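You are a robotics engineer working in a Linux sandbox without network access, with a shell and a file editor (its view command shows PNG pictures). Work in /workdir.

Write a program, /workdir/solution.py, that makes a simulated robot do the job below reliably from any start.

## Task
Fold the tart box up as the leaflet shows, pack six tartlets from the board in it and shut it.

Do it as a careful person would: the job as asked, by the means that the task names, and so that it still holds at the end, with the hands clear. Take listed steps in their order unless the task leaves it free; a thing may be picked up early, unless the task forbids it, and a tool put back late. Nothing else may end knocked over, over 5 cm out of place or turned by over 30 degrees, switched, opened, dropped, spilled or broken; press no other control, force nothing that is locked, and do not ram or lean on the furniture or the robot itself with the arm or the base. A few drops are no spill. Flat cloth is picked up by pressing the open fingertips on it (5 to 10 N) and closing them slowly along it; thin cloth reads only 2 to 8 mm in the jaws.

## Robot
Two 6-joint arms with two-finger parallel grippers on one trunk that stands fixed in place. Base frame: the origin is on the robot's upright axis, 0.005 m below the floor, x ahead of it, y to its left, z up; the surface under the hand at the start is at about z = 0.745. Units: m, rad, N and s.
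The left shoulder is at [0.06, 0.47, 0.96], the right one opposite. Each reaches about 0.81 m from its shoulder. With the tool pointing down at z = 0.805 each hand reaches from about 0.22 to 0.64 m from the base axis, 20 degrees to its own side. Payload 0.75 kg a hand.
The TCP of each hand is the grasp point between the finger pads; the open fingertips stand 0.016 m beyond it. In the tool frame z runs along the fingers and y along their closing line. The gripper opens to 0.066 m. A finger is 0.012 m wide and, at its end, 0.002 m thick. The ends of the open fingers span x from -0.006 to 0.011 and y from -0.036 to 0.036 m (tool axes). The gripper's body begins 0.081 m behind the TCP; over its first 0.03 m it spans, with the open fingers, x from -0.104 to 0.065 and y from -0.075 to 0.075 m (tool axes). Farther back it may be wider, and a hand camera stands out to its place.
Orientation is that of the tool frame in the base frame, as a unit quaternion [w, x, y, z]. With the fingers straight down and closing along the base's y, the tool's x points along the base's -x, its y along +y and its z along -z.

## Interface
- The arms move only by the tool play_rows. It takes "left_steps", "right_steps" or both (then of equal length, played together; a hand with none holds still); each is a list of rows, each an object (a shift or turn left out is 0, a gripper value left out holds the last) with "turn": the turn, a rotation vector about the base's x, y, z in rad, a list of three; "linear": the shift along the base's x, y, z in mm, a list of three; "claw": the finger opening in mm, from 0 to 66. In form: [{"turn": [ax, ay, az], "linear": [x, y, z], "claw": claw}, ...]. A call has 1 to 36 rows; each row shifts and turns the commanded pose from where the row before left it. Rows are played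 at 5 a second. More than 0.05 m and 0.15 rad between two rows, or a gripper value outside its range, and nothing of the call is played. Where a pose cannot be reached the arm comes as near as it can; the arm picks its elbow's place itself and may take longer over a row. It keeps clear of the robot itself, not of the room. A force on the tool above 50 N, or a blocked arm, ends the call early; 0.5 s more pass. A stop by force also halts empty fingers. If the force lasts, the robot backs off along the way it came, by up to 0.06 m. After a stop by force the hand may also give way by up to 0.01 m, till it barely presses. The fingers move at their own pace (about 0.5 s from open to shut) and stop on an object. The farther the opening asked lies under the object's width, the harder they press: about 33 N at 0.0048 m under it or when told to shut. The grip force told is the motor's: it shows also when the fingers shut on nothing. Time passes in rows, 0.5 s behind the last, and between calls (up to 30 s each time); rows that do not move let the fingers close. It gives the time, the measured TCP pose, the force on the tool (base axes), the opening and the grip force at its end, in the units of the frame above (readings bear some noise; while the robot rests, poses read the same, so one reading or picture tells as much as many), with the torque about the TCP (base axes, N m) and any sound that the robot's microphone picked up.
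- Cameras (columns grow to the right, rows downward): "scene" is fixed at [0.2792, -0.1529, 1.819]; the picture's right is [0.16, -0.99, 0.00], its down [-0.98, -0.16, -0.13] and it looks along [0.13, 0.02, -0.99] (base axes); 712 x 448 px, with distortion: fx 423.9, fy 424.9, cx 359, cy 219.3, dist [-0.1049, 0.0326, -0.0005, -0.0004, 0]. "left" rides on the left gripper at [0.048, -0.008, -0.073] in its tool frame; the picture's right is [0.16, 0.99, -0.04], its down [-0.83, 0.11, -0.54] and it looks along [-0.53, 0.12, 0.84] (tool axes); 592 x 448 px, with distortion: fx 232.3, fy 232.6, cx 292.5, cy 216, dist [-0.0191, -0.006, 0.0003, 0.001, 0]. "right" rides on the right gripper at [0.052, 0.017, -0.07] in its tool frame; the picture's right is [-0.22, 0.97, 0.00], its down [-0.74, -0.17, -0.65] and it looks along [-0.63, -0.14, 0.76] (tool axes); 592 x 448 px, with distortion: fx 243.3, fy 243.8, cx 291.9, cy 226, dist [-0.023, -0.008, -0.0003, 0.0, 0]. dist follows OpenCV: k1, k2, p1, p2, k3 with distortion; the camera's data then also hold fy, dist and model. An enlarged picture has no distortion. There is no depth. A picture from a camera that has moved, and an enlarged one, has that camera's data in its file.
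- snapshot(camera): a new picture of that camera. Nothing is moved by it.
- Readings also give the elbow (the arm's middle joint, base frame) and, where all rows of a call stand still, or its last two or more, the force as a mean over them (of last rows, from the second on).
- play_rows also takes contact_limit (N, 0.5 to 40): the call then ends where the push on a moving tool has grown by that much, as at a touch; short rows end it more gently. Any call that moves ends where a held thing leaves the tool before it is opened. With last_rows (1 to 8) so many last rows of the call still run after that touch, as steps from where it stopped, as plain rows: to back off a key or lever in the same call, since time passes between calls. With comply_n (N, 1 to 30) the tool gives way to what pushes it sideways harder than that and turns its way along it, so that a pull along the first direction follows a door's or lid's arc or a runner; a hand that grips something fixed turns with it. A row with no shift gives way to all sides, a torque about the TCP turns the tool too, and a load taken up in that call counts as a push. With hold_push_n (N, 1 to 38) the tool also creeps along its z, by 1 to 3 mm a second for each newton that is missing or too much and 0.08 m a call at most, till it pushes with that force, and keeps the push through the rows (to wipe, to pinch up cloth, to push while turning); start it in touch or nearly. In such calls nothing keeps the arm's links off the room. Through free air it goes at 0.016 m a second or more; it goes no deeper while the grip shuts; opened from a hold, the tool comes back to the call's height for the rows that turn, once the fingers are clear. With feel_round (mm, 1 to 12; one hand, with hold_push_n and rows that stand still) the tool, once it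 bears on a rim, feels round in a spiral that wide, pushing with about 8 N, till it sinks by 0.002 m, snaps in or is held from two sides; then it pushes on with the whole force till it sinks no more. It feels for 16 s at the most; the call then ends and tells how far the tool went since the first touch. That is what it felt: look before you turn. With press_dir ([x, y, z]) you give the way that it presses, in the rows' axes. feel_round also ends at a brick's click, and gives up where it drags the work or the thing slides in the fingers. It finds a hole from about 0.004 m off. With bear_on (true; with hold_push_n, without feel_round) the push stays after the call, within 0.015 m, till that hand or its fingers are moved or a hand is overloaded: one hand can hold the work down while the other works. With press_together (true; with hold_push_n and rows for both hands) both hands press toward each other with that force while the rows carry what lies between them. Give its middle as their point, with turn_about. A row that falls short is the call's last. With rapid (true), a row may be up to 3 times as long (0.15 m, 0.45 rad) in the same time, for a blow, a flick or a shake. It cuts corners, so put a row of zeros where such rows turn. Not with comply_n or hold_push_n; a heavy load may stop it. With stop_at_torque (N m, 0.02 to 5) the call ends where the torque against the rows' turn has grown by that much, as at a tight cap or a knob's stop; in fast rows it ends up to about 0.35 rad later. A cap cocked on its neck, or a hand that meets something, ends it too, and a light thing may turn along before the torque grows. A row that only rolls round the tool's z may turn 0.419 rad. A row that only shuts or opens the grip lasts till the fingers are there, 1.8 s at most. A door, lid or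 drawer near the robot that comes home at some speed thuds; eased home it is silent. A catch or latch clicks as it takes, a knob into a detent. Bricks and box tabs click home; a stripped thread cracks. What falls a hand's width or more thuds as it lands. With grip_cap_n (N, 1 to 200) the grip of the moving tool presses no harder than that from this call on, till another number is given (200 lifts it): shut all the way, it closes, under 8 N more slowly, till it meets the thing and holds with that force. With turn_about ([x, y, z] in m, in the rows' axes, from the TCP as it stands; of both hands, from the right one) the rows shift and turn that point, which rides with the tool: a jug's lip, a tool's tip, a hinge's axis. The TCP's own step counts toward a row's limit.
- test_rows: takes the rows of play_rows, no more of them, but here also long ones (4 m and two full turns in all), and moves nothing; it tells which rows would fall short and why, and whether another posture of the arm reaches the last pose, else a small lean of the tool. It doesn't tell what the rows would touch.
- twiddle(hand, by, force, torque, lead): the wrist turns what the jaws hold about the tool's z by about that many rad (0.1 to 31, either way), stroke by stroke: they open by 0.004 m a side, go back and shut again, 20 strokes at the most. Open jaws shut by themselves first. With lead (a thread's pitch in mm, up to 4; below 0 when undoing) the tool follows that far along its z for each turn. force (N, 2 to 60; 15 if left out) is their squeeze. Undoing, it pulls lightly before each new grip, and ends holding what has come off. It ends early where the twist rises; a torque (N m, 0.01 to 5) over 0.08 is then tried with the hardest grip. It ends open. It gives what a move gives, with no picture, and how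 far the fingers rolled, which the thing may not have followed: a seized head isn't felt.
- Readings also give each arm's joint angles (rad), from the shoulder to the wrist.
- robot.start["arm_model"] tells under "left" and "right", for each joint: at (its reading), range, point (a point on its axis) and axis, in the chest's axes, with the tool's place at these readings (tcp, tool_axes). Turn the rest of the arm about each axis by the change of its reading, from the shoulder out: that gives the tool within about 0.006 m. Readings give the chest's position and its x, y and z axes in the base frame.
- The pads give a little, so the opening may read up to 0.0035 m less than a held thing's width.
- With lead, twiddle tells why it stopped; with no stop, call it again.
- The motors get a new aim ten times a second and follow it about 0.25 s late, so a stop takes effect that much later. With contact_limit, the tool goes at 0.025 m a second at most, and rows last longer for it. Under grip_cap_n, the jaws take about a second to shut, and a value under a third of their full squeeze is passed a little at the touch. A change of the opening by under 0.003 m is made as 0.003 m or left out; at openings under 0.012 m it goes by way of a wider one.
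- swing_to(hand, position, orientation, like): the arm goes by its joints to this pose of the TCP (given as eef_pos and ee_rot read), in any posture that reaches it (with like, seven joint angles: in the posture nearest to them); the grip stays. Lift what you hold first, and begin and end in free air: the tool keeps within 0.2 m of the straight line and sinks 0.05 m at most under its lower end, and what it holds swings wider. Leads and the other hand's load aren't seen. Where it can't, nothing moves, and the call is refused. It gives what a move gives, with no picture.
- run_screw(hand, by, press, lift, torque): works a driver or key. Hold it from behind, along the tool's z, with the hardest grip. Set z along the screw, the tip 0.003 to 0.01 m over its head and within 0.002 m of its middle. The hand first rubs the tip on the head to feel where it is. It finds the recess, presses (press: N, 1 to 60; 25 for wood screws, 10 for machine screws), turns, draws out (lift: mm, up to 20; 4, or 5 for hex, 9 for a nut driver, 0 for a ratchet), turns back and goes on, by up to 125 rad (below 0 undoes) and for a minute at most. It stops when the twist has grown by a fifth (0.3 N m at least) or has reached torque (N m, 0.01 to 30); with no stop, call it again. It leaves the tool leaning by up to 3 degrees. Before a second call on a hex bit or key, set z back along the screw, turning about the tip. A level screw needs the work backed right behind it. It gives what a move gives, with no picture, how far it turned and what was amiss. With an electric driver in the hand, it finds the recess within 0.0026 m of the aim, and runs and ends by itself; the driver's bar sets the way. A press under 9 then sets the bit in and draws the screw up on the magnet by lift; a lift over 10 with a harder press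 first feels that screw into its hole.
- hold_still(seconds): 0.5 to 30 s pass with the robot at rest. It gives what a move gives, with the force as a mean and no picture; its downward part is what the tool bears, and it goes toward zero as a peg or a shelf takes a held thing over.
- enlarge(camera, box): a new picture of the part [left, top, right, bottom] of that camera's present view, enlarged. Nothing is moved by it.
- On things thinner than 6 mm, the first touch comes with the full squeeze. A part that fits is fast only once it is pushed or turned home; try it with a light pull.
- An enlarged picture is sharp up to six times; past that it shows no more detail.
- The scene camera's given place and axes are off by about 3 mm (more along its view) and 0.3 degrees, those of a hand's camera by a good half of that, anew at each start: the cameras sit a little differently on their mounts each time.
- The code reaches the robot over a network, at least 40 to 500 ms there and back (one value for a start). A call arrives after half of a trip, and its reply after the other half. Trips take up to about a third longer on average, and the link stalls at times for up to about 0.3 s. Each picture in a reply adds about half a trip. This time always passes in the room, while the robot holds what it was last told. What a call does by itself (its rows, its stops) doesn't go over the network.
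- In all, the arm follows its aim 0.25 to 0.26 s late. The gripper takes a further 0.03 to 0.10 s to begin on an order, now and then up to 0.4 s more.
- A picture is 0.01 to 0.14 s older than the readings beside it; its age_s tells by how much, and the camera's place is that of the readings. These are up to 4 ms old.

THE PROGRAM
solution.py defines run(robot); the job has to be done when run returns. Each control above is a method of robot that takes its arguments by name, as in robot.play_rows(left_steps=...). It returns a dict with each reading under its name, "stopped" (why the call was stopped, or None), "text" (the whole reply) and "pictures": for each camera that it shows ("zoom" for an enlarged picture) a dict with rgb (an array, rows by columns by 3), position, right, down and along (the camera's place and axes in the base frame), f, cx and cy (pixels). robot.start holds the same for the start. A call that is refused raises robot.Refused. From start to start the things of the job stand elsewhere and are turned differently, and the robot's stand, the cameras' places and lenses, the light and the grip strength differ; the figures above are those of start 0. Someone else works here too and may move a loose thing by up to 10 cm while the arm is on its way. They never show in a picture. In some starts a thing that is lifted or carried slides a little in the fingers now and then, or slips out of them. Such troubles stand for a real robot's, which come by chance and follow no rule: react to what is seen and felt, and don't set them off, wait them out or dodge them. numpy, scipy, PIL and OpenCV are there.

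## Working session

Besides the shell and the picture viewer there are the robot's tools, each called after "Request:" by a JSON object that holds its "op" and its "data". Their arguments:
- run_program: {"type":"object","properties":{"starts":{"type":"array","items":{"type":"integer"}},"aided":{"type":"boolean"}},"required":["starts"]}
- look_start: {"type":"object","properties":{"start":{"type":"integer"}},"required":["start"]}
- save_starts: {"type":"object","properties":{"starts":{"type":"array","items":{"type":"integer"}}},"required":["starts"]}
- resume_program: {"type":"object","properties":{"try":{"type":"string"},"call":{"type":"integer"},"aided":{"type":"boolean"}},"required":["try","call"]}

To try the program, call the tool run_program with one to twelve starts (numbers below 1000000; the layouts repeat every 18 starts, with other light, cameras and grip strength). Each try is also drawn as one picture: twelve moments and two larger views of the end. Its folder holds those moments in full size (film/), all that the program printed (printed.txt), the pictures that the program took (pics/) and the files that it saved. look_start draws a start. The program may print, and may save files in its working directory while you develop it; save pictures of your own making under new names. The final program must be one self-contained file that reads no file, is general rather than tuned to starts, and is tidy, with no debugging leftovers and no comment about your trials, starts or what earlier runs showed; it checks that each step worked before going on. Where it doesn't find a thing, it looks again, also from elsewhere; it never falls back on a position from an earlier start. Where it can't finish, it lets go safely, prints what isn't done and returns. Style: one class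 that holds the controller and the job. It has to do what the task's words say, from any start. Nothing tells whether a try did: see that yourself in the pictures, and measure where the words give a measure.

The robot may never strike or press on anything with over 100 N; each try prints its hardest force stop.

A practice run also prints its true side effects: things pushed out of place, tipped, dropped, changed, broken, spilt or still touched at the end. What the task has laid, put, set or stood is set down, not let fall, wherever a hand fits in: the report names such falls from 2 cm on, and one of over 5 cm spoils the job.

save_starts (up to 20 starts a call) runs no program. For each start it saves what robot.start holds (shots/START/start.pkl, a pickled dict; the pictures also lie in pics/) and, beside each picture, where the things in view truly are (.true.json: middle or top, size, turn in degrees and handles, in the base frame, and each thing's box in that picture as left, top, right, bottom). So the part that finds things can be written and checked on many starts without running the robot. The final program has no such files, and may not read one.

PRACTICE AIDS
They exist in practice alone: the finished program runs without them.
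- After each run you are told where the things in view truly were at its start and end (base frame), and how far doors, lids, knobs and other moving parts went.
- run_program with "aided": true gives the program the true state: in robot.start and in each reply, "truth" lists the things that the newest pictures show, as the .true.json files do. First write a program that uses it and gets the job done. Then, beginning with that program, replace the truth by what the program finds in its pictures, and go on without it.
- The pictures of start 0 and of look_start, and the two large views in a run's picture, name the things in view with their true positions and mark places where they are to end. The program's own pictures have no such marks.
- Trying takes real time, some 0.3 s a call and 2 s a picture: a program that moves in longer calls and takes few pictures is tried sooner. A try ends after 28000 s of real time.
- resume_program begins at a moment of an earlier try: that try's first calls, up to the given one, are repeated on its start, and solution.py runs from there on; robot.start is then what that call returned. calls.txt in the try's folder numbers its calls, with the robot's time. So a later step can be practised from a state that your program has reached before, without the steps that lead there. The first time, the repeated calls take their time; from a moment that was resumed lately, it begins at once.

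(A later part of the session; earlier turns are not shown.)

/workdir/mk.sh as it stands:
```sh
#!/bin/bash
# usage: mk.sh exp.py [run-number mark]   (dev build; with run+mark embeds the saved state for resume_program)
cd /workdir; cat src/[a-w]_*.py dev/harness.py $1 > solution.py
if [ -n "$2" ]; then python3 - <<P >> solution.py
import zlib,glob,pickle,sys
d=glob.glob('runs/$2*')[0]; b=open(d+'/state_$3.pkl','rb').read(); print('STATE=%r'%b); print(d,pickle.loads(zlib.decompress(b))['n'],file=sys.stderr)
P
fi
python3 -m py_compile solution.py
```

```bash
cd /workdir && cat src/d_see.py src/e_plan.py
```

```text
    # ---- Seeing

    def picture(self, camera, reply=None):
        pictures = (reply or self.call("snapshot", camera=camera))["pictures"]
        picture = dict(pictures.get("zoom") or pictures[camera], camera=camera)
        picture["smooth"] = cv2.GaussianBlur(picture["rgb"].astype(np.float32), (0, 0), 0.7)
        eye, axes = np.array(picture["position"]) * 1000, np.c_[picture["right"], picture["down"], picture["along"]]
        if camera in HANDS:
            tcp, tool = self.read_pose(camera)
            picture["motors"], eye, axes = self.motors(camera), (eye - tcp) @ tool, tool.T @ axes
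        picture["mount"] = eye, axes
        return picture

    def close_up(self, places, margin):
        """An enlarged scene picture of some places and their surroundings."""
        whole = self.picture("scene", self.robot.start)
        eye, axes = self.camera(whole)
        pixels = project(whole, (places - eye) @ axes)
        margin *= whole["f"] / (eye[2] - self.table)
        box = np.clip([pixels.min(0) - margin, pixels.max(0) + margin], 0, whole["rgb"].shape[1::-1])
        return self.picture("scene", self.call("enlarge", camera="scene", box=box.astype(int).ravel().tolist()))

    def camera(self, picture, errors=None):
        """The true place and axes of the camera that took a picture."""
        eye, axes = picture["mount"]
        if picture["camera"] not in HANDS:
            return eye, axes
        errors = self.errors[picture["camera"]] if errors is None else errors
        tcp, tool = self.pose(picture["camera"], picture["motors"], errors)
        return tcp + tool @ (eye + errors[9:12]), tool @ turn(np.radians(errors[12:])) @ axes

    def box_frame(self, box=None):
        x, y, yaw = self.box if box is None else box
        return vec(x, y, self.table), about(Z, yaw)

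    def box_outline(self):
        origin, axes = self.box_frame()
        return origin + place_points(panel_frames(self.angles), RIM_PANEL, RIM_POINT) @ axes.T

    def seen_from_box(self, camera, box=None):
        origin, axes = self.box_frame(box)
        return (camera[0] - origin) @ axes, axes.T @ camera[1]

    def top_view(self, picture, height=0.0):
        """The picture laid onto GRID, at a height over the table."""
        eye, axes = self.camera(picture)
        points = (np.dstack([GRID, np.full(GRID.shape[:2], self.table + height)]) - eye) @ axes
        return sample(picture["smooth"], project(picture, points)) * (points[..., 2:] > 0.5 * np.linalg.norm(points, axis=2)[..., None])

    def table_and_card(self, picture):
        """Which cells of GRID show bare table, and which show something white."""
        view = self.top_view(picture)
        green, light = greenness(view), view[..., 1]
        middle = (abs(GRID - (470, 200)) < (200, 500)).all(2) & (light > 60)
        table_green = np.percentile(green[middle], 85)
        table_light = np.median(light[middle & (abs(green - table_green) < 0.04)])
        bright = middle & (light > table_light) & (green < table_green - 0.08) & (green > table_green - 0.4)
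        card_green = np.median(green[bright]) if bright.any() else table_green - 0.25
        share = (green - card_green) / (table_green - card_green)
        return (share > 0.55) & (light > 0.45 * table_light), (abs(share) < 0.45) & (light > 0.75 * table_light)

    def search_box(self, picture, yaws):
        """The place and yaw at which the box's plan best covers something white with table around it."""
        table, card = (mask.astype(np.float32) for mask in self.table_and_card(picture))
        frames, best = panel_frames(self.angles), (-np.inf, None)
        for yaw in yaws:
            shape = np.zeros((191, 191), np.float32)
            for name, (axes, shift) in frames.items():
                corners = (panel_edges(PANELS[name][3])[0] @ axes.T + shift) @ about(Z, yaw).T
                cv2.fillConvexPoly(shape, np.round(corners[:, 1::-1] / CELL + 95).astype(np.int32), 1)
            border = cv2.dilate(shape, np.ones((9, 9))) - shape
            score = sum(cv2.filter2D(image, -1, kernel, borderType=cv2.BORDER_CONSTANT)
                        for image, kernel in ((0.3 * card - 2 * table, shape), (table - 3 * card, border)))
            if score.max() > best[0]:
                best = score.max(), vec(*GRID[np.unravel_index(score.argmax(), score.shape)], yaw)
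        return best[1]

    def find_blank(self):
        """Find the flat blank; its known size also gives the table's height."""
        def model(x, picture):
            eye, axes = self.seen_from_box(self.camera(picture), x[:3])
            return eye - Z * x[3], axes, {}

        whole = self.picture("scene")
        self.box = self.search_box(whole, np.arange(-180, 180, 3))
        for enlarged in (False, True):
            picture = self.close_up(self.box_outline(), 25) if enlarged else whole
            x, _, good, bad = fit_outline([picture], model, np.r_[self.box, 0], vec(15, 15, 4, 8), (8, 5, 3, 2))
            self.box, self.table = x[:3], self.table + x[3]
        print("blank", self.box, round(self.table, 1), good.sum(), bad.sum())  # DEV
        return whole

    def calibration_views(self, hand, count):
        """Poses from which the hand's camera sees the blank, picked to tell the most about the arm's errors."""
        origin, box_axes = self.box_frame()
        marks = origin + RIM_POINT[(abs(RIM_POINT[:, :2] - (0, 75)) > (120, 255)).any(1)][::5] @ box_axes.T
        picture, random, options = self.picture(hand, self.robot.start), np.random.default_rng(0), []
        for _ in range(6000):
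            at = vec(random.uniform(*LANE), origin[1] + random.uniform(-330, 330), self.table + random.uniform(100, 170))
            along = unit(origin + box_axes @ vec(random.uniform(-90, 90), random.uniform(-170, 300), 0) - at - Z * 90)
            point = waypoint(at, tool_axes(along, about(Z, random.uniform(0, 360))[0]), 66, speed=0)
            if along[2] > -cos(42) or at[0] - 200 * along[0] > LANE[1] + 50 or not self.can_reach(hand, point, 0.3):
                continue
            picture["motors"] = self.joints(hand, point["tcp"], point["axes"])
            cameras = [self.camera(picture, errors) for errors in np.r_[np.zeros((1, 15)), np.diag(ARM_ERRORS) / 100]]
            pixels = np.array([project(picture, (marks - eye) @ axes) for eye, axes in cameras])
            shown = (abs(pixels[0] - (296, 105)) < (270, 85)).all(1) & (unit(marks - cameras[0][0]) @ cameras[0][1][:, 2] > 0.6)
            if shown.sum() >= 14:
                slope = (pixels[1:] - pixels[0])[:, shown].reshape(15, -1) * 100 / np.sqrt(shown.sum())
                options.append((slope @ slope.T, picture["motors"], point))
            if len(options) == 150:
                break
        known, chosen = np.eye(15), []
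        for _ in range(min(count, len(options))):
            chosen.append(options.pop(int(np.argmax([np.linalg.slogdet(known + option[0])[1] for option in options]))))
            known += chosen[-1][0]
        q = self.motors(hand)
        while chosen:
            _, q, point = chosen.pop(int(np.argmin([abs(option[1] - q).max() for option in chosen])))
            yield point

    def calibrate(self, hand, count):
        """Learn the arm's errors from pictures of the flat blank."""
        def model(errors, picture):
            return *self.seen_from_box(self.camera(picture, errors)), {}

        pictures = []
        for point in list(self.calibration_views(hand, count)):
            self.travel(hand, point)
            pictures.append(self.picture(hand))
        errors, spread, good, bad = fit_outline(pictures, model, self.errors[hand], ARM_ERRORS, (40, 30, 20, 12, 6, 3, 3), np.zeros(15))
        self.errors[hand] = errors
        self.wanted[hand] = self.pose(hand)
        print(hand, errors.round(2), good.sum(), bad.sum())  # DEV

    def at(self, place, along, closing, claw, box=None, push=(0, 0, 0), **more):
        """A waypoint given in the box's frame."""
        origin, axes = self.box_frame(box)
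        return waypoint(origin + axes @ place, axes @ tool_axes(along, closing), claw, push=axes @ push, **more)

    def look(self, loose=(), hands=(), shift=8.0):
        """Correct the box's place, and the angles of the loose creases (name: how far each may be off)."""
        loose = dict(loose)

        def model(x, picture):
            return *self.seen_from_box(self.camera(picture), x[:3]), {**self.angles, **dict(zip(loose, x[3:]))}

        start = np.r_[self.box, [self.angles[name] for name in loose]]
        pictures = [self.close_up(self.box_outline(), 40)] + [self.picture(hand) for hand in hands]
        x, spread, good, bad = fit_outline(pictures, model, start, vec(shift, shift, shift / 4, *loose.values()), (30, 20, 12, 8, 4, 3))
        self.box = x[:3]
        self.angles.update(zip(loose, x[3:]))
        return spread, good, bad

    # ---- Where on the table the box is worked on

    def map_table(self, picture):
        """Note the table's top, the board, and what else stands about."""
        def cleaned(mask):
            mask = cv2.morphologyEx(mask.astype(np.uint8), cv2.MORPH_OPEN, np.ones((3, 3)))
            return cv2.morphologyEx(mask, cv2.MORPH_CLOSE, np.ones((9, 9)))

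        def filled(cells):
            return cv2.fillConvexPoly(np.zeros(GRID.shape[:2], np.uint8), cv2.convexHull(np.round(cells).astype(np.int32)), 1)

        def largest(mask):
            outlines = cv2.findContours(cleaned(mask), cv2.RETR_EXTERNAL, cv2.CHAIN_APPROX_SIMPLE)[0]
            if not outlines:
                raise Trouble("the table or the board is not to be seen")
            return filled(max(outlines, key=cv2.contourArea))

        view, (table, white) = self.top_view(picture), self.table_and_card(picture)
        own = filled((self.box_outline()[:, :2] - GRID[0, 0])[:, ::-1] / CELL)
        self.support = largest(table | own)
        self.board = largest(self.support & (view[..., 0] > 1.35 * view[..., 2] + 5) & ~table & ~white)
        tall = cleaned(white & self.support & (1 - cv2.dilate(own | self.board, np.ones((5, 5)))))
        self.heights = np.minimum(tall * 10 + 2.2 * CELL * cv2.distanceTransform(tall, cv2.DIST_L2, 5), 270) + self.board * (BOARD + TARTLET_HEIGHT)
        self.room = CELL * cv2.distanceTransform((self.heights == 0).astype(np.uint8), cv2.DIST_L2, 5)

    def clearance(self, boxes):
        """How far the box, as it is now, would be from other things at each of these places."""
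        outline = place_points(panel_frames(self.angles), RIM_PANEL, RIM_POINT)[:, :2].astype(np.float32)
        corners = cv2.convexHull(outline)[:, 0]
        points = [a + (b - a) * part for a, b in zip(corners, np.roll(corners, 1, 0)) for part in np.arange(0, 1, 25 / np.linalg.norm(b - a))]
        return np.min([on_grid(self.room, on_boxes(boxes, *point)) for point in points], 0)

    def work_place(self, stage):
        """The best place for the box while its "front" or its "back" is folded, or while it is "packed"."""
        boxes = np.stack(np.meshgrid(np.arange(340, 440, 4), np.arange(-60, 360, 4), np.arange(-20, 21, 2.5)), -1).reshape(-1, 3)

        def beyond(hand, reach, x, y):
            return np.linalg.norm(on_boxes(boxes, x, y) - SHOULDER[hand][:2], axis=1) - reach

        def too_near(x, *ys):
            return PLINTH_EDGE + self.errors["left"][6] + 25 - np.max([on_boxes(boxes, x, y)[:, 0] for y in ys], 0)

        shortfalls = [2 * (20 - self.clearance(boxes))]
        shortfalls += [50 - 50 * on_grid(self.support, on_boxes(boxes, -85, y)) for y in (-80, 80, 260)]
        if stage == "front":
            shortfalls += [2 * too_near(-189, -45, 45), 12 - on_grid(self.room, on_boxes(boxes, -68, -215)),
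                           0.5 * beyond("right", 695, -68, -66), beyond("left", 570, 100, -126)]
        elif stage == "back":
            shortfalls += [2 * too_near(-174, 205, 250), 0.5 * beyond("right", 670, -96, -53), beyond("left", 550, 100, 0)]
        else:
            shortfalls += [2 * too_near(-172, -110), 0.1 * beyond("right", 570, 56, 32), beyond("left", 560, -96, 45)]
        cost = (np.maximum(shortfalls, 0) ** 2).sum(0) + 0.3 * boxes[:, 2] ** 2 + 0.02 * np.linalg.norm(boxes - self.box, axis=1)
        return boxes[cost.argmin()]

    def slide_way(self, goal):
        """The places through which the box gets to the goal with the most room to spare."""
        count = int(max(np.linalg.norm((goal - self.box)[:2]) / 12, abs(goal - self.box)[2] / 2.5)) + 2
        bows = [vec(x, y, 0) for x in range(-60, 61, 20) for y in range(-60, 61, 20)]
        ways = np.linspace(self.box, goal, count) + np.array([np.outer(sin(np.linspace(0, 180, count)), bow) for bow in bows])
        squeeze = np.maximum(20 - self.clearance(ways.reshape(-1, 3)), 0).reshape(len(bows), -1)
        return ways[((squeeze ** 2).mean(1) + 0.3 * np.linalg.norm(bows, axis=1)).argmin()]
```

```bash
cd /workdir && cat src/f_flap.py src/g_front.py
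```

```text
    # ---- Folding a flap with one hand: one finger holds the card down inside the crease, the other works the flap

    def rolled(self, flap, roll):
        """The way the fingers point and close when the hand is rolled over a crease."""
        out = flap["out"]
        along = (out * sin(roll) - Z * cos(roll)) * cos(flap["skew"]) + np.cross(out, Z) * sin(flap["skew"])
        return along, flap["sense"] * (out * cos(roll) + Z * sin(roll))

    def straddle(self, flap, inside, height, roll, gap, claw=None, press=0.0, pull=0.0, **more):
        """The holding fingertip `inside` the crease, with the hand rolled so that the other finger rises."""
        return self.at(flap["crease"] - flap["out"] * inside + Z * height, *self.rolled(flap, roll), gap if claw is None else claw,
                       finger=-flap["sense"], gap=gap, push=-press * Z - pull * flap["out"], **more)

    def flaps(self, name):
        """The places along a flap's crease, and the turns of the hand, at which it can be worked."""
        _, out, crease, corners = PANELS[name]
        corners, lengthwise = np.c_[corners, np.zeros(len(corners))], abs(np.cross(out, Z))
        edge = corners[corners @ out > (corners @ out).max() - 1] @ lengthwise
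        return [dict(name=name, out=out, length=(corners @ out).max() - crease, sense=sense, skew=skew, aside=abs(aside),
                     crease=out * crease + lengthwise * (edge.mean() + aside * np.ptp(edge)))
                for aside in (0, 0.27, -0.27) for sense in (1, -1) for skew in (0, 12, -12, 24, -24)]

    def flap(self, name):
        """The handiest way for the left hand to straddle a flap's crease."""
        def effort(flap):
            way = [self.straddle(flap, 63.5 - flap["length"] + roll / 4, CARD, roll, 66 - roll, press=30, pull=4) for roll in range(0, 43, 7)]
            return min(self.effort("left", way), self.effort("left", way[:-1]) + 100) + 30 * flap["aside"]

        return min((dict(flap, effort=effort(flap)) for flap in self.flaps(name)), key=lambda flap: flap["effort"])

    def hover(self, flap):
        below = self.straddle(flap, 16, 0, 0, 66)
        ahead = unit((below["tcp"] - SHOULDER["left"]) * (1, 1, 0))
        for lean in (0, 10, 20, 30):
            along = ahead * sin(lean) - Z * cos(lean)
            point = waypoint(below["tcp"] - along * 150, tool_axes(along, below["axes"][:, 1]), 66, speed=0)
            if self.can_reach("left", point):
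                break
        self.travel("left", point)

    def hold_down(self, flap, inside, roll, press):
        self.approach("left", [self.straddle(flap, inside, height, roll, 66) for height in (75, 10)])
        self.move([self.straddle(flap, inside, CARD, roll, 66, press=press * k / 3, pull=k, speed=5) for k in range(4)])
        tcp, axes = self.pose("left")
        self.errors["left"][8] -= 0.6 * np.clip((tcp + axes @ vec(3, -34 * flap["sense"], 16))[2] - self.table - CARD, -4, 4)

    def easing(self, flap, inside, roll, press):
        """The way to let a flap spring back slowly."""
        return [self.straddle(flap, inside, CARD, roll, gap, press=press) for gap in np.r_[np.arange(self.gap("left") + 4, 64, 6), 66]]

    def lift_off(self, flap, inside, roll):
        self.move([self.straddle(flap, inside, CARD, roll, 66, press=12), self.straddle(flap, inside, 8, roll, 66),
                   self.straddle(flap, inside, 12, 0, 66), self.straddle(flap, min(inside, 25), 60, 0, 66)])

    def pry(self, flap, squeeze=17, pull=7, dip=2.3, press=30):
        """Pinch the flap's edge and roll the hand, so that friction lifts it; then again, with a deeper hold each time."""
        length, name = flap["length"], flap["name"]
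        inside = 63.5 - length * cos(self.angles[name]) - 2 * sin(self.angles[name])

        def roll_and_gap(angle, depth):
            edge = vec(inside + length * cos(angle), length * sin(angle) - 2.7)
            gap = np.sqrt(max(edge @ edge - depth ** 2, 1))
            return bearing(edge) - bearing((gap, depth)), gap - 1

        self.hold_down(flap, inside, -dip, press)
        for _ in range(4):
            depth = max(length * sin(self.angles[name]) - 0.7, 0)
            steps = [(*roll_and_gap(angle, depth), angle) for angle in np.arange(self.angles[name], 115, 4)]
            gap = steps[0][1]
            self.move([self.straddle(flap, inside, CARD, -dip, gap, gap - 12, press, pull - 1)] * 6, grip_cap_n=squeeze if depth < 6 else 12)
            steps = [(roll, gap, angle) for roll, gap, angle in steps[1:]
                     if roll < 33 + min(depth, 8) and (roll < 15 or self.can_reach("left", self.straddle(flap, inside, CARD, roll, gap), 0.02))]
            self.move([self.straddle(flap, inside, CARD, roll, gap, max(gap - 12, 0), press + 4, pull + 1) for roll, gap, _ in steps])
            roll, gap, angle = steps[-1]
            held = self.reading["left_grip_force"] > 4
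            self.move(self.easing(flap, inside, roll, press) + [self.straddle(flap, inside, CARD, 0, 66, press=press)] * held)
            if not held:
                break
            self.angles[name], roll = rest_angle(angle - 4), 0
            if self.angles[name] > 45:
                break
        self.lift_off(flap, inside, roll)

    def bend(self, flap, end, press=28):
        """Close the fingers on a flap that is off the table, roll the hand on over it, and let it come back slowly."""
        length, angle = flap["length"], self.angles[flap["name"]]
        inside = min(60 - length * cos(angle), 45)
        steps = [(0, 66, angle)]
        for a in np.arange(angle, end, 0.5):
            face = np.linspace(0, length, 100)[:, None] * vec(cos(a), sin(a)) + vec(inside + 1.6 * sin(a), -2 - 1.6 * cos(a))
            if a < 138:
                roll = np.clip((a - 65) * 0.75, 0, 42)
                touched = np.argmax(face @ vec(cos(roll), sin(roll)) * (face @ vec(-sin(roll), cos(roll)) >= 0))
            else:
                roll = bearing(face[touched])
            gap = min(face[touched] @ vec(cos(roll), sin(roll)) - 1, steps[-1][1])
            if steps[-1][1] - gap >= 3 or abs(roll - steps[-1][0]) > 4 or a >= end - 0.5:
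                steps.append((roll, gap, a))
        steps = [step for step in steps if not step[0] or self.can_reach("left", self.straddle(flap, inside, CARD, *step[:2]), 0.02)]
        end = steps[-1][2]
        self.hold_down(flap, inside, 0, press)
        self.move([self.straddle(flap, inside, CARD, roll, gap, None, press, np.interp(a, (30, 120, 150), (2, 5, 0))) for roll, gap, a in steps],
                  grip_cap_n=200)
        rest = self.angles[flap["name"]] = rest_angle(end)
        back = [step for step in steps[::-1] if step[2] > rest - 15]
        self.move([self.straddle(flap, inside, CARD, roll, gap, None, press) for roll, gap, _ in back])
        self.move(self.easing(flap, inside, back[-1][0], press))
        self.lift_off(flap, inside, back[-1][0])

    def on_wall(self, flap, angle, up, box=None, **more):
        """The fingertips shut on a standing flap, `up` from its crease."""
        out, roll = flap["out"], np.clip(angle - 90, -10, 50)
        return self.at(flap["crease"] + Z * CARD / 2 + (out * cos(angle) + Z * sin(angle)) * up, *self.rolled(flap, roll), 0, box, **more)

    def crease(self, name, end=152, press=24):
        """Take a standing side by its top and press it over."""
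        angle, rest = self.angles[name], rest_angle(end - 16)
        angles = np.r_[np.arange(angle, end, 5), end, np.arange(end, rest, -4)]
        self.follow("left", self.best_ways(left=[
            pinching([self.on_wall(flap, a, 35, push=-Z * np.interp(a, (85, 100, 145), (0, 5, press))) for a in angles], 36)
            for flap in self.flaps(name) if not flap["aside"]]))
        self.angles[name] = rest
        self.look({name: 10})

    def carry(self, stage):
        """Slide the box by one of its sides to where the next stage is best done."""
        goal = self.work_place(stage)
        print("goal", stage, goal, self.clearance(goal[None]))  # DEV
        if (abs(goal - self.box) < (7, 12, 4)).all():
            return
        boxes = self.slide_way(goal)
        name = max((side + " side" for side in SIDES.values()), key=lambda name: self.angles[name] > 40)
        steps = [(self.angles[name], self.box), *((90, box) for box in boxes), (self.angles[name], goal)]
        self.follow("left", self.best_ways(left=[pinching([self.on_wall(flap, angle, 26, box) for angle, box in steps], 36)
                                                 for flap in self.flaps(name)]))
        self.box = goal
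        self.look()

    def raise_flap(self, name):
        for _ in range(4):
            flap = self.flap(name)
            self.hover(flap)
            self.look({name: 15}, ["left"])
            if self.angles[name] > 42:
                return
            self.pry(flap)
        raise Trouble(f"the {name} won't come up")

    # ---- The sides and the front

    def fold_sides(self):
        names = sorted((side + " side" for side in SIDES.values()), key=lambda name: self.flap(name)["effort"])
        self.raise_flap(names[0])
        self.carry("front")
        self.crease(names[0])
        self.carry("front")
        self.raise_flap(names[1])
        self.crease(names[1])
        self.carry("front")

    def leaning(self, hand, lean, aside=0.0):
        """The way the fingers point, in the box's frame, when a hand leans back towards its shoulder."""
        origin, axes = self.box_frame()
        return unit((origin - SHOULDER[hand]) * (1, 1, 0)) @ axes @ about(Z, -aside) * sin(lean) - Z * cos(lean)

    def ear_ways(self, name, far=158):
        """Ways for the left hand to twist an ear in by its free end."""
        wall, out, _, corners = PANELS[name]

        def on_ear(angle, side, sense, lean):
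            axes, shift = panel_frames({wall: side, name: angle})[name]
            place = axes @ (PANELS[wall][1] * 127.5 + out * (abs(corners[1][1]) - 17) + Z * CARD / 2) + shift
            return self.at(place, self.leaning("left", lean) + Z - axes @ PANELS[wall][1], axes[:, 2] * sense, 0)

        angle, side = self.angles[name], self.angles[wall]
        steps = [(angle, side)] + [(a, max(side, 84)) for a in np.r_[np.linspace(angle, far, 12), far, np.linspace(far, rest_angle(far), 8)]]
        return [pinching([on_ear(*step, sense, lean) for step in steps], 36) for sense in (1, -1) for lean in (0, 6, 12)]

    def fold_front_ear(self, sign):
        """The right hand presses the blank down while the left folds the ear."""
        def pressing(x, lean, closing):
            return [self.at(vec(x, -170, height), self.leaning("right", lean), closing, 0, push=-Z * press, speed=5)
                    for height, press in ((70, 0), (12, 0), (CARD, 0), (CARD, 8), (CARD, 15))]

        name = SIDES[sign] + " front ear"
        way = self.best_ways(left=self.ear_ways(name))
        _, hold = self.best_ways(left=[way], right=[pressing(-sign * x, lean, about(Z, yaw)[0])
                                                    for x in (35, 70) for lean in (20, 30, 40) for yaw in range(0, 360, 45)])
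        self.follow("right", hold, within=4)
        self.follow("left", way)
        self.angles[name] = 82
        self.park(*HANDS)
        self.look({name: 10})

    def roll_front_wall(self):
        """The left hand tips the box; the right gets a finger under the front wall, stands it up and rolls it over."""
        def sweep(leans, aside):
            steps = [(-135, 70, 0, 0), (-120, 9, 0, 0), (-88, 11, 0, 0)]
            steps += [(-84 * cos(a), 84 * sin(a), 2 * sin(a), 2 * cos(a)) for a in range(18, 91, 12)]
            steps += [(10, 81, 4, -2), (17, 73, 3, -5), (20, 62, 2, -8), (20, 52, 1, -12), (20, 50, 0, -16)]
            return [self.at(vec(-68, s - 86.5, z), self.leaning("right", np.interp(s, (-88, 0), leans), aside), Y, 28, finger=-1,
                            push=vec(0, ahead, up), speed=8) for s, z, ahead, up in steps]

        def grip(flap):
            origin, axes = self.box_frame()
            pivot, tilt, upright = origin + axes @ X * 100, about(axes @ Y, 9), self.on_wall(flap, 89, 28, speed=5)
            tipped = dict(upright, tcp=pivot + tilt @ (upright["tcp"] - pivot), axes=tilt @ upright["axes"])
            return taking(self.on_wall(flap, self.angles["left side"], 28), 36) + [upright, tipped]

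        hold, way = self.best_ways(left=[grip(flap) for flap in self.flaps("left side") if flap["crease"][1] > 20 and not flap["skew"]],
                                   right=[sweep((first, last), aside) for first in (35, 40) for last in (35, 40, 45, 50, 55) for aside in (-20, 0, 12, 20)])
        upright = hold[-2]
        self.follow("left", hold)
        self.follow("right", way[:3])
        self.move([dict(upright, push=-Z * press) for press in (0, 10, 20)])
        for k in (slice(3, 7), slice(7, 10), *[slice(n, n + 1) for n in range(10, 15)]):  # DEV
            self.move(right=way[k])
        self.move(leaving(upright))
        self.angles.update({"front wall": 90, "wall top": 90, "inner wall": 5, "left side": 90, "right side": 90,
                            "left front ear": 90, "right front ear": 90})

    def lock_front_wall(self, x=55):
        """One finger of the left hand backs the front wall while the other turns the inner wall down, till its tabs click in."""
        def astride(sense, lean):
            steps = [(42, 110, 56, 0), (42, 58, 56, 0)]
            for a in range(0, 61, 12):
                s, z = 7 + (34 + a / 8) * cos(a) + 2 * sin(a), 49 - (34 + a / 8) * sin(a)
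                steps.append((s, z, s + np.interp(a, (15, 50), (13, 1)), 8 * cos(a)))
            steps += [(s, z, 0, 0) for s, z in ((20, 12), (12, 14), (10, 16), (10, 16), (10, 16), (10, 16))]
            steps += [(10, 13, 0, press) for press in (8, 16, *[24] * 10, 10)]
            return [self.at(vec(x, s - 86.5, z), -Z * cos(lean) + X * sin(lean), Y * sense, claw, finger=sense, gap=max(claw, s),
                            push=-Z * press, speed=5) for s, z, claw, press in steps]

        way = self.best_ways(left=[astride(sense, lean) for sense in (1, -1) for lean in (-8, 0, 8)])
        self.approach("left", way, within=2)
        for k in (2, 3, 4, 5):  # DEV
            self.move(way[k:k + 1])
        self.park("right")
        self.move(way[6:8])
        self.move(way[8:14])
        self.move(way[14:])
        self.move(leaving(way[-1]))
        self.angles["inner wall"] = 90
        self.park("left")
        self.look({"front wall": 10})

    def fold_front(self):
        for sign in SIDES:
            self.fold_front_ear(sign)
        self.mark("ears")  # DEV
        self.roll_front_wall()
        self.look()
        self.mark("S1")  # DEV
        self.lock_front_wall()
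```

```bash
cd /workdir && cat src/h_back.py dev/harness.py dev/x1.py dev/dry.py
```

```text
    # ---- The back and the lid

    def astride(self, name, angles, place, along, sense):
        """The fingertips shut on a panel. The place and the way they point are given as on the flat blank."""
        axes, shift = panel_frames(angles)[name]
        return self.at(axes @ vec(*place, CARD / 2) + shift, axes @ along, axes[:, 2] * sense, 0)

    def hold_box(self):
        """The right hand takes the near side by its front end, with its bulk turned away from the lid."""
        grips = [self.astride("left side", {"left side": 89}, (-129.5, -53), X * cos(lean) + Y * sin(lean), sense)
                 for sense in (1, -1) for lean in (35, 40)]
        way = self.best_ways(right=[taking(grip, 30) + [dict(grip, push=-Z * 12)] for grip in grips if grip["axes"][2, 0] > 0])
        self.follow("right", [dict(way[1], tcp=way[1]["tcp"] + Z * 45)] + way[1:])
        return way[-1]

    def release_box(self, grip):
        away = self.box_frame()[1] @ vec(0, -16, 22)
        self.move(right=[backed(grip, 0, claw) for claw in (0, 30, 30)] + [dict(backed(grip, 0, 30), tcp=grip["tcp"] + away * k) for k in (1, (4, 4, 1))])

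    def fold_back_ears(self):
        names = [side + " back ear" for side in SIDES.values()]
        grip = self.hold_box()
        self.look()
        for name in names:
            self.follow("left", self.best_ways(left=self.ear_ways(name)))
            self.angles[name] = 83
        self.release_box(grip)
        self.park(*HANDS)
        self.look(dict.fromkeys(names, 10))

    def fold_wing(self, name):
        self.raise_flap(name)
        self.bend(self.flap(name), 174)

    def raise_back_wall(self):
        """While the right hand holds the box, the left swings the lid up by its flap."""
        def swing(sense, skew):
            backs = np.r_[np.linspace(self.angles["back wall"], 92, 12), np.linspace(92, 35, 8)]
            return pinching([self.astride("lid flap", {"back wall": back, "lid flap": self.angles["lid flap"]}, (0, 321),
                                          -Y * cos(skew) + X * sin(skew), sense) for back in backs], 32)

        grip = self.hold_box()
        self.look({"lid flap": 5})
        self.follow("left", self.best_ways(left=[swing(sense, skew) for sense in (1, -1) for skew in (0, 15, -15, 30, -30)]))
        self.angles["back wall"] = 28
        self.release_box(grip)
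        self.park(*HANDS)
        self.look({"back wall": 8})

    def fold_back(self):
        self.carry("back")
        self.fold_back_ears()
        self.mark("be")  # DEV
        for side in SIDES.values():
            self.fold_wing(side + " lid wing")
        self.raise_flap("lid flap")
        self.mark("flat")  # DEV
        self.raise_back_wall()


import zlib, pickle, builtins, traceback, time
np.set_printoptions(suppress=True, linewidth=200, precision=1)
_f=open('out.txt','w')
def print(*a): builtins.print(*a,file=_f,flush=True)
_s=lambda a,k=1:'('+' '.join('%.*f'%(k,x) for x in a)+')'
_n=lambda n:''.join(w[0] for w in n.split())
class Dev(TartBoxJob):
    def __init__(s,robot):
        super().__init__(robot); s.n=0; s.T={}; s.log=[]; s.tips={h:0 for h in HANDS}; s.shown={}; s.t0=None; s.quiet=False; s.looking=None; s.take(robot.start)
    def take(s,r):
        for t in r.get('truth',[]):
            if t['name']!='tartlet': s.T[t['name'].replace('tart box ','')]=t
        N={t['name']:t for t in r.get('truth',[])}
        if 'tart box lid' in N and 'tart box' in N and 'tart box back wall' not in N:
            b=N['tart box']; d=(np.array(N['tart box lid']['pivot'])-b['centre'])*1000@about(Z,b['yaw']); s.T['back wall']=dict(now=bearing((d[1]-86.5,d[2]-b['tilt']*1.5))-b['tilt'])
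        if 'truth' in r: s.fresh=[t['name'].replace('tart box ','') for t in r['truth']]; s.tarts=[t for t in r['truth'] if t['name']=='tartlet']
    def call(s,c,**k):
        s.n+=1; r=super().call(c,**k); s.take(r)
        if c!='snapshot' and c!='enlarge':
            extra=[l for l in r['text'].split('\n') if not l.startswith(('time','left_','right_','chest','left joints','right joints','stops so far','head pan'))]
            if extra: print('  !!',[e[:200] for e in extra])
        return r
    def tbox(s):
        b=s.T['tart box']; t=vec(b['centre'][0]*1000,b['centre'][1]*1000,b['yaw'])
        if s.t0 is None: s.t0=s.box-t
        return t+s.t0
    def truth(s):
        if not s.T: return ''
        d=s.tbox()-s.box; now={'box':(_s(np.r_[d[:2]@about(Z,s.box[2])[:2,:2],d[2]],0) if abs(d).max()>1.6 else '0')+('tilt%g'%s.T['tart box']['tilt'] if s.T['tart box']['tilt'] else '')}
        now.update({_n(n):'%.0f'%(round(t['now'])+0.) for n,t in s.T.items() if 'now' in t})
        o=' '.join('%s=%s'%kv for kv in now.items() if s.shown.get(kv[0],'0')!=kv[1]); s.shown=now; return o
    def sync(s,box=True):
        s.angles.update({n:t['now'] for n,t in s.T.items() if n in s.angles})
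        if box: s.box=s.tbox()
    def move(s,left=(),right=(),**k):
        import sys; fr=sys._getframe(1); n=s.n
        while fr.f_code.co_name in ('settle','travel','follow'): fr=fr.f_back
        tag=fr.f_code.co_name
        try: super().move(left,right,**k)
        finally:
            for h,w in zip(HANDS,(left,right)):
                if len(w): SERVO.append((s.n,tag,h,s.joints(h,*s.wanted[h]),s.motors(h),s.heading[h].copy(),s.lead[h].copy(),s.push[h],s.reading[h+'_contact_force']))
            o='%d %s:'%(s.n,tag); c,B=s.box_frame()
            for h,w in zip(HANDS,(left,right)):
                if not len(w): continue
                p,R=s.pose(h); g=s.gap(h); sd=np.sign(w[-1]['tip'][1]); tp=lambda k:_s((p+R@vec(3,k*(g/2+1),16)-c)@B)
                o+=' %s%s%s F%s g%.1f/%.0f'%(h[0].upper(),tp(sd),tp(-sd) if sd else '',_s(s.reading[h+'_contact_force']@B,0),g,s.reading[h+'_grip_force'])
            if s.n>n and not s.quiet and tag not in QUIET: print(o,s.truth())
    def picture(s,camera,reply=None):
        p=super().picture(camera,reply)
        if reply is not s.robot.start: s.log.append(dict(n=s.n,pic={k:v for k,v in p.items() if k not in('smooth','rgb')},png=cv2.imencode('.png',p['rgb'])[1],state=s.state(),look=s.looking,motors={h:s.motors(h) for h in HANDS},gaps={h:s.gap(h) for h in HANDS}))
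        return p
    def state(s): return pickle.loads(pickle.dumps({k:v for k,v in s.__dict__.items() if k not in('robot','log','reading','heights','room','support','board')}))
    def close_up(s,*a):
        p=super().close_up(*a)
        if s.looking and AIDED: s.sync(False)
        return p
    def look(s,*a,**k):
        b=s.box.copy(); an=dict(s.angles); s.looking=(s.n,a,k)
        if AIDED: s.sync(False)
        try: r=super().look(*a,**k)
        finally: s.looking=None
        d=s.box-b
        print('%d look'%s.n,_s(np.r_[d[:2]@about(Z,b[2])[:2,:2],d[2]],0),' '.join('%s~%.0f'%(_n(n),s.angles[n]) for n in dict(a[0] if a else ())),'%d/%d'%(r[1].sum(),r[2].sum()),s.truth())
        if AIDED:
            s.sync(False); d=s.tbox()-s.box
            if abs(d).max()>4: s.sync()
        return r
    def mark(s,name): open('state_%s.pkl'%name,'wb').write(zlib.compress(pickle.dumps({**s.state(),**{k:np.minimum(s.__dict__[k],250).astype(s.__dict__[k].dtype).round() for k in ('heights','room','support','board') if k in s.__dict__},'stage':name}))); print('== mark',name,s.n,'t=%.0f'%s.reading['time'])
SERVO=[]
QUIET={'calibrate','park','hover','hold_down','approach','lift_off','pry','carry','release_box','hold_box'}
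STATE=None; AIDED=True
def run(robot):
    g=Dev(robot)
    if STATE: g.__dict__.update(pickle.loads(zlib.decompress(STATE))); g.take(robot.start)
    try: exp(g)
    except Trouble as e: print('TROUBLE',e,[f.name for f in traceback.extract_tb(e.__traceback__)])
    except Exception: print(traceback.format_exc()[-700:])
    finally: g.mark('end'); pickle.dump(g.log,open('log.pkl','wb')); pickle.dump(SERVO,open('servo.pkl','wb'))
def survey(g):
    for h in HANDS: g.wake(h)
    g.park(*HANDS); g.map_table(g.find_blank()); g.tbox()
    g.close_up(np.c_[GRID[g.board>0],np.full(g.board.sum(),g.table)],20)
    g.calibrate('left',8); g.park('left'); g.calibrate('right',6); g.park('right'); g.look()
STAGES=[('cal',survey),('sides',Dev.fold_sides),('front',Dev.fold_front),('back',Dev.fold_back)]
def exp(g):
    names=[n for n,_ in STAGES]
    for n,f in STAGES[names.index(g.stage)+1 if STATE else 0:]: f(g); g.mark(n)
# dry run of solution.py on parked pictures of runs: python3 dev/dry.py 067_start3 ...   (reach / room only)
import os,pickle,sys,time; os.chdir('/tmp'); G={}; exec(compile(open('/workdir/solution.py').read(),'/workdir/solution.py','exec'),G); globals().update({k:v for k,v in G.items() if k!='print'})
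G['print']=lambda *a:print(*a) if a[0] in('goal','plan') else None
class Dry(Dev):
    def pose(s,h,*a,**k): return s.wanted[h] if hasattr(s,'wanted') and not a else super().pose(h,*a,**k)
    def motors(s,h):
        q=s.joints(h,*s.wanted[h]) if hasattr(s,'wanted') else None
        return super().motors(h) if q is None else q
    def gap(s,h): return s.claw[h] or 50
    def play(s,c,o):
        for h in c[-1]: s.claw[h]=c[-1][h][2]
        s.rows+=len(c)+5; return [],None
    def move(s,left=(),right=(),**k):
        fr=sys._getframe(1)
        while fr.f_code.co_name in('settle','travel','follow','approach','park'): fr=fr.f_back
        tag='%s:%d'%(fr.f_code.co_name,fr.f_lineno)
        W=[list(w) or [s.here(h)] for h,w in zip(HANDS,(left,right))]
        r=room_between(*map(hand_balls,W)); bad=['%s%d/%d'%(h[0],i,len(w)) for h,w in zip(HANDS,(left,right)) for i,p in enumerate(w) if not s.can_reach(h,p,0)]
        if r<10 or bad: print('  ',tag,'room %.0f'%r,*bad[:6])
        TartBoxJob.move(s,left,right,**k)
    def call(s,*a,**k): return s.reading
    sync=mark=look=wake=lambda s,*a,**k:None
def make(run):
    class R: start=pickle.load(open('/workdir/shots/%d/start.pkl'%(int(run.split('start')[1])%18),'rb'))
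    R.start['left_grip_force']=10
    L=pickle.load(open('/workdir/runs/%s/log.pkl'%run,'rb')); g=Dry(R); g.rows=0; st=[e for e in L if e['look']][0]['state']
    for k in('box','table','errors'): setattr(g,k,st[k])
    p=dict(L[0]['pic']); p['rgb']=cv2.imdecode(L[0]['png'],1); p['smooth']=cv2.GaussianBlur(p['rgb'].astype(np.float32),(0,0),.7)
    g.park(*HANDS); g.map_table(p); return g
if __name__=='__main__':
  for run in sys.argv[1:]:
    print(run); g=make(run); t=time.time()
    try:
        for n,f in STAGES[1:]: f(g)
        print('dry ok, cpu %.0f s, sim %.0f s'%(time.time()-t,g.rows/5))
    except Trouble as e: print('TROUBLE',e,['%s:%d'%(f.name,f.lineno) for f in traceback.extract_tb(e.__traceback__)])
```

```bash
cd /workdir && cat old/f_rear.py dev/ov.py dev/off.py dev/lay.py; ls runs | tail -12; ls start0/pics; nproc; free -g
```

```text
    def astride(self, name, angles, place, along, sense, claw, **more):
        """The fingertips on both faces of a panel. The place and the way they point are given as on the flat blank."""
        axes, shift = panel_frames(angles)[name]
        return self.at(axes @ vec(*place, CARD / 2) + shift, axes @ along, axes[:, 2] * sense, claw, **more)

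    def hold_box(self):
        """The right hand takes the near side wall by its front end."""
        def grip(sense, lean):
            return [self.astride("left side", {"left side": 89}, (-96.5 - up, -53), X * cos(lean) + Y * sin(lean), sense, claw, push=-Z * press, speed=speed)
                    for up, claw, press, speed in ((95, 30, 0, 0), (33, 30, 0, 20), *[(33, 0, 0, 5)] * 4, (33, 0, 12, 5))]

        way = self.best_ways(right=[grip(sense, lean) for sense in (1, -1) for lean in (35,)])
        self.press("right", way)
        return way

    def fold_back_ear(self, sign, far=158):
        name = f"{SIDES[sign]} back ear"
        angle, rest = self.angles[name], rest_angle(far)
        steps = [(angle, 85, 30), (angle, 31, 30)] + [(angle, 31, 0)] * 4
        steps += [(a, 31, 0) for a in np.r_[np.linspace(angle, far, 12), far, np.linspace(far, rest, 8)]]
        steps += [(rest, 31, claw) for claw in (0, 8, 14, 24, 24)] + [(rest, 85, 24)]
        way = self.best_ways(left=[[self.on_ear(name, a, up, claw, sense, lean, 89) for a, up, claw in steps] for sense in (1, -1) for lean in (0, 6, 12)])
        self.settle("left", [dict(way[0], speed=0), way[1]], within=2.5, grip_cap_n=200)
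        self.move(way[2:19])
        self.move(way[19:])

    def raise_lid(self, hold):
        def sweep(sense, lean):
            steps = [(290, 70), (272, 8), (238, 10)] + [(234 * cos(a), 234 * sin(a)) for a in (*range(10, 91, 10), 93, *range(90, 39, -10))]
            steps += [(280 * cos(38), 280 * sin(38))]
            return [self.at(vec(20, 86.5 + s, z), -Y * sin(lean) - Z * cos(lean), Y * sense, 30, finger=sense, speed=12) for s, z in steps]

        origin, axes = self.box_frame()
        pivot, tilt = origin - axes @ Y * 88, about(axes @ X, 6)
        self.move(right=[hold[-2], dict(hold[-2], tcp=pivot + tilt @ (hold[-2]["tcp"] - pivot), axes=tilt @ hold[-2]["axes"])])
        way = self.best_ways(left=[sweep(sense, lean) for sense in (1, -1) for lean in (35, 40)])
        self.settle("left", [dict(way[0], speed=0), way[1]], within=3)
        self.move(way[2:3])
        self.move(right=hold[-2:])
        self.move(way[3:7])
        self.move(way[7:13])
        self.move(way[13:])

    def fold_wing(self, sign, far=150):
        name, back, lid = f"{SIDES[sign]} lid wing", self.angles["back wall"], self.angles["lid"]
        rest = rest_angle(far)

        def twist(sense, cone):
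            along = -X * sign * sin(cone) - Y * cos(cone)
            steps = [(back, 0, 50, 50), (back, 0, 0, 50)] + [(back, 0, 0, 0)] * 4 + [(b, 0, 0, 0) for b in np.linspace(back, 60, 5)]
            steps += [(60, a, 0, 0) for a in np.r_[np.linspace(0, far, 12), far]]
            steps += [(b, a, 0, 0) for b, a in np.linspace((60, far), (back, rest), 8)]
            steps += [(back, rest, 0, claw) for claw in (0, 8, 14, 24, 24)] + [(back, rest, 80, 24)]
            return [self.astride(name, {"back wall": b, "lid": lid, name: a}, vec(sign * 117, 262) - along[:2] * off, along, sense, claw)
                    for b, a, off, claw in steps]

        way = self.best_ways(left=[twist(sense, cone) for sense in (1, -1) for cone in (20, 30)])
        self.settle("left", [dict(way[0], speed=0), way[1]], within=2.5, grip_cap_n=200)
        self.move(way[2:7])
        self.move(way[7:11])
        self.move(way[11:18])
        self.move(way[18:24])
        self.picture("left")
        self.move(way[24:])

    def on_flap(self, back, angle, off, claw, sense, skew, lid=0.0):
        along = -Y * cos(skew) + X * sin(skew)
        return self.astride("lid flap", {"back wall": back, "lid": lid, "lid flap": angle}, vec(0, 319) - along[:2] * off, along, sense, claw)

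    def by_flap(self, steps):
        """Take the lid by its flap, go through pairs of back wall and flap angles, and let go."""
        steps = [(*steps[0], 55, 46), (*steps[0], 0, 46)] + [(*step, 0, 0) for step in (*[steps[0]] * 3, *steps)]
        steps += [(*steps[-1][:3], claw) for claw in (0, 8, 14, 24, 24)] + [(*steps[-1][:2], 50, 24)]
        way = self.best_ways(left=[[self.on_flap(*step, sense, skew) for step in steps] for sense in (1, -1) for skew in (0, 15, -15)])
        self.settle("left", [dict(way[0], speed=0), way[1]], within=2.5, grip_cap_n=200)
        self.move(way[2:-14])
        self.move(way[-14:])

    def shut_lid(self, hold):
        def behind(back_off, height, above, force, sense, aside):
            """The lower finger behind the back wall, the upper one on the lid when that is `above` degrees from shut."""
            span = vec(3 + 55 * cos(above) - 2 * sin(above), 48.6 + 55 * sin(above) + 2 * cos(above) - 35)
            lean, gap = bearing(span), np.interp(back_off, (80, 150), (min(np.hypot(*span) - 2, 66), 24))
            return self.at(vec(0, 89.5 + back_off, height), (-Y * sin(lean) - Z * cos(lean)) * cos(aside) + X * sin(aside),
                           (Y * cos(lean) - Z * sin(lean)) * sense, gap, finger=sense, speed=10, push=-vec(0, sin(above), cos(above)) * force)

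        def tuck(place, lean, sense, push=0):
            return self.at(vec(-10, *place), self.leaning("right", lean), X * sense, 0, speed=6, push=Y * push)

        steps = [(*place, 35, 0) for place in ((250, 30), (150, 50), (130, 54), (110, 58), (90, 62), (70, 60), (42, 57), (20, 49))]
        steps += [(0, 35, above, force) for above, force in ((35, 4), (27, 4), (19, 4), (14, 6), (9, 9), (4, 10), (-1, 12), (-1, 0))]
        steps += [(8, 42, -1, 0), (15, 90, -1, 0)]
        way = self.best_ways(left=[[behind(*step, sense, aside) for step in steps] for sense in (1, -1) for aside in (0, 15)])
        self.settle("left", [dict(way[0], tcp=way[0]["tcp"] + vec(0, 40, 90), speed=0), way[0]], within=3)
        self.move(way[1:9])
        origin, axes = self.box_frame()
        self.move(right=[hold[-2], hold[1], hold[1], dict(hold[1], tcp=hold[1]["tcp"] + axes @ vec(0, -16, 22)),
                         dict(hold[1], tcp=hold[1]["tcp"] + axes @ vec(0, -90, 25))])
        self.move(way[9:11])
        self.mark("ajar")  # DEV
        steps = [((-130, 110), 0), ((-95, 95), 0), ((-86, 80), 2), ((-77, 75), 4), ((-72, 70), 5), ((-73, 56), 4), ((-105, 70), 0)]
        push = self.best_ways(right=[[tuck(place, lean, sense, force) for place, force in steps] for lean in (28, 35, 42) for sense in (1, -1)])
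        self.settle("right", [dict(push[0], speed=0), push[1]], within=3)
        self.picture("right")
        for k in (2, 3, 4, 5):
            self.move(right=push[k:k + 1])
        for k in (11, 12, 13):
            self.move(way[k:k + 1])
        self.move(right=push[6:])
        self.move(way[14:15])
        self.move(way[15:17])
        self.move(way[17:])
exec(open('/workdir/dev/off.py').read())
def pic(e):
    p=dict(e['pic']); p['rgb']=cv2.imdecode(e['png'],1); p['smooth']=cv2.GaussianBlur(p['rgb'].astype(np.float32),(0,0),.7); return p
def job(e,start=0):
    j=TartBoxJob(Fake(start%18)); j.__dict__.update(pickle.loads(pickle.dumps(e['state']))); return j,pic(e)
def draw(j,p,k=1):
    o=cv2.resize(p['rgb'],None,fx=k,fy=k,interpolation=cv2.INTER_CUBIC); eye,ax=j.seen_from_box(j.camera(p)); m=match_outline(p,eye,ax,j.angles,5)
    if m:
        P=project(p,(place_points(panel_frames(j.angles),m['panel'],m['flat'])-eye)@ax)
        for u,v in zip(P,m['pixel']): cv2.circle(o,tuple(np.round((v+.5)*k-.5).astype(int).tolist()),1,(0,0,255),-1); cv2.circle(o,tuple(np.round((u+.5)*k-.5).astype(int).tolist()),1,(255,0,0),-1)
    return o
def logs(run): return {e['n']:e for e in pickle.load(open(glob.glob(f'/workdir/runs/{run}/log.pkl')[0],'rb'))}
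def sheet(tiles,cols,k=1,out='/tmp/m.png'):
    h=max(t.shape[0] for t in tiles); w=max(t.shape[1] for t in tiles); im=np.zeros((-(-len(tiles)//cols)*h,cols*w,3),np.uint8)
    for i,t in enumerate(tiles): im[i//cols*h:i//cols*h+t.shape[0],i%cols*w:i%cols*w+t.shape[1]]=t
    cv2.imwrite(out,cv2.resize(im[...,::-1],None,fx=k,fy=k,interpolation=cv2.INTER_AREA if k<1 else cv2.INTER_CUBIC))
import pickle,glob,time,json,sys
for _f in sorted(glob.glob('/workdir/src/[a-w]_*.py')): globals().setdefault('_src',[]).append(open(_f).read())
open('/tmp/all.py','w').write(''.join(_src)); exec(compile(''.join(_src),'/tmp/all.py','exec'))
np.set_printoptions(suppress=True,linewidth=200,precision=2)
class Fake:
    def __init__(s,i):
        s.start=pickle.load(open(f'/workdir/shots/{i}/start.pkl','rb')); T=json.load(open(f'/workdir/shots/{i}/pics/000_scene.true.json')); s.T=T if isinstance(T,list) else T['things']
        b=[t for t in s.T if t['name']=='tart box'][0]; s.box=vec(b['centre'][0]*1000,b['centre'][1]*1000,b['yaw']); s.table=b['foot_top_z'][0]*1000
import sys; sys.path.insert(0,'/workdir/dev')
from off import *
import json,glob
tiles=[]
for i in range(18):
    g=TartBoxJob(Fake(i)); p=g.picture('scene',g.robot.start)
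    v=g.top_view(p)[::-1,::-1].clip(0,255).astype(np.uint8).copy()
    def px(x,y): return (int(round(v.shape[1]-1-(y+600)/4)),int(round(v.shape[0]-1-(x-60)/4)))
    cv2.circle(v,px(60,470),590//4,(255,0,0),1); cv2.circle(v,px(60,-470),720//4,(0,0,255),1); cv2.circle(v,px(60,-470),590//4,(0,0,255),1)
    cv2.drawMarker(v,px(397,265),(255,0,255),0,6)
    v=v[30:200,40:370].copy(); cv2.putText(v,str(i),(3,14),0,.5,(255,255,0),1); tiles.append(v)
im=np.vstack([np.hstack(tiles[r*3:r*3+3]) for r in range(6)]); cv2.imwrite('/tmp/lay.png',cv2.resize(im[...,::-1],None,fx=1.4,fy=1.4))
062_start12
063_start12
064_start12
065_start12
066_start3
066_start4
067_start11
067_start17
067_start3
067_start5
067_start8
067_start9
000_left.json
000_left.png
000_right.json
000_right.png
000_scene.json
000_scene.png
2
               total        used        free      shared  buff/cache   available
Mem:               3           0           3           0           0           3
Swap:              0           0           0
```

View /workdir/start0/pics/000_scene.png

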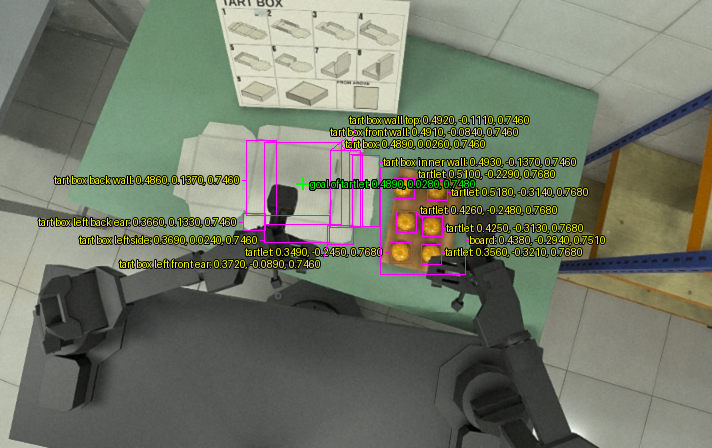

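```bash
cd /workdir && python3 dev/lay.py && ./mk.sh dev/x1.py && time python3 dev/dry.py 066_start4 067_start{3,5,8,9,11,17}
```

```text
066_start4
goal front [392. 256.   5.] [20.]
   carry:915 room 617 l14/21 l15/21 l16/21 l17/21 l18/21 l19/21
   crease:900 room 646 l3/4
   crease:900 room 610 l0/51 l1/51 l2/51 l3/51 l4/51 l5/51
goal front [392.  264.    2.5] [20.]
goal front [392.  264.    2.5] [20.]
   fold_front_ear:971 room -26
   fold_front_ear:971 room -39
   fold_front_ear:973 room -19
   lock_front_wall:1016 room 2
goal back [372.  212.   -2.5] [20.]
   hold_box:1049 room -32
   hold_box:1049 room 9
   fold_back_ears:1061 room 3
dry ok, cpu 6 s, sim 514 s
067_start3
goal front [400. 232.   0.] [200.8]
goal front [400. 232.   0.] [200.8]
goal front [400. 232.   0.] [208.]
   lock_front_wall:1018 room 10
   lock_front_wall:1018 room 10
goal back [400. 204.   0.] [243.2]
   hold_box:1049 room -32
   hold_box:1049 room 9
   fold_back_ears:1061 room 5
dry ok, cpu 7 s, sim 518 s
067_start5
goal front [384. 216.   0.] [20.]
goal front [384. 216.   0.] [36.]
   crease:900 room 522 l7/8
   crease:900 room 593 l0/51 l1/51 l2/51 l3/51 l4/51
goal front [384. 216.   0.] [36.]
   fold_front_ear:971 room 6
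   lock_front_wall:1016 room 5
   lock_front_wall:1018 room 4
   lock_front_wall:1018 room 4
   lock_front_wall:1018 room 5
   lock_front_wall:1018 room 7
   lock_front_wall:1019 room -8
goal back [384. 212.   0.] [47.2]
   fold_back_ears:1061 room -2
dry ok, cpu 6 s, sim 517 s
067_start8
goal front [404. 236.   0.] [69.5]
goal front [404. 236.   0.] [69.5]
goal front [404. 236.   0.] [91.9]
   lock_front_wall:1018 room 10
goal back [396. 208.   0.] [116.7]
   hold_box:1049 room -32
   hold_box:1049 room 9
   fold_back_ears:1061 room 3
dry ok, cpu 7 s, sim 514 s
067_start9
goal front [380.  272.   17.5] [20.]
goal front [380.  272.   17.5] [20.]
   hold_down:824 room 581 l2/4 l3/4
   crease:900 room 530 l0/51 l1/51 l2/51 l3/51 l4/51
goal front [380.  272.   17.5] [20.]
   fold_front_ear:970 room 69 r5/7 r6/7
TROUBLE the right arm can't reach there ['<module>:34', 'fold_front:1030', 'fold_front_ear:970', 'follow:552', 'approach:549', 'settle:511', 'move:20', 'move:486', 'path:468']
067_start11
goal front [396.  228.   -7.5] [0.]
goal front [384. 300.  10.] [11.2]
   carry:915 room 551 l3/4
   carry:915 room 587 l0/21 l1/21 l2/21 l3/21 l4/21 l5/21
   hold_down:824 room 619 l3/4
   crease:900 room 568 l0/51 l1/51 l2/51 l3/51 l4/51 l5/51
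goal front [384. 300.  10.] [11.2]
   fold_front_ear:970 room 80 r5/7 r6/7
TROUBLE the right arm can't reach there ['<module>:34', 'fold_front:1030', 'fold_front_ear:970', 'follow:552', 'approach:549', 'settle:511', 'move:20', 'move:486', 'path:468']
067_start17
goal front [400. 236.   0.] [28.8]
goal front [400. 236.   0.] [28.8]
goal front [400. 236.   0.] [28.8]
   fold_front_ear:971 room 6
   lock_front_wall:1018 room 9
   lock_front_wall:1018 room 10
goal back [396. 208.   0.] [87.9]
   hold_box:1049 room -32
   hold_box:1049 room 9
   fold_back_ears:1061 room 3
dry ok, cpu 6 s, sim 510 s
real	0m37.373s
user	0m37.491s
sys	0m0.064s
```

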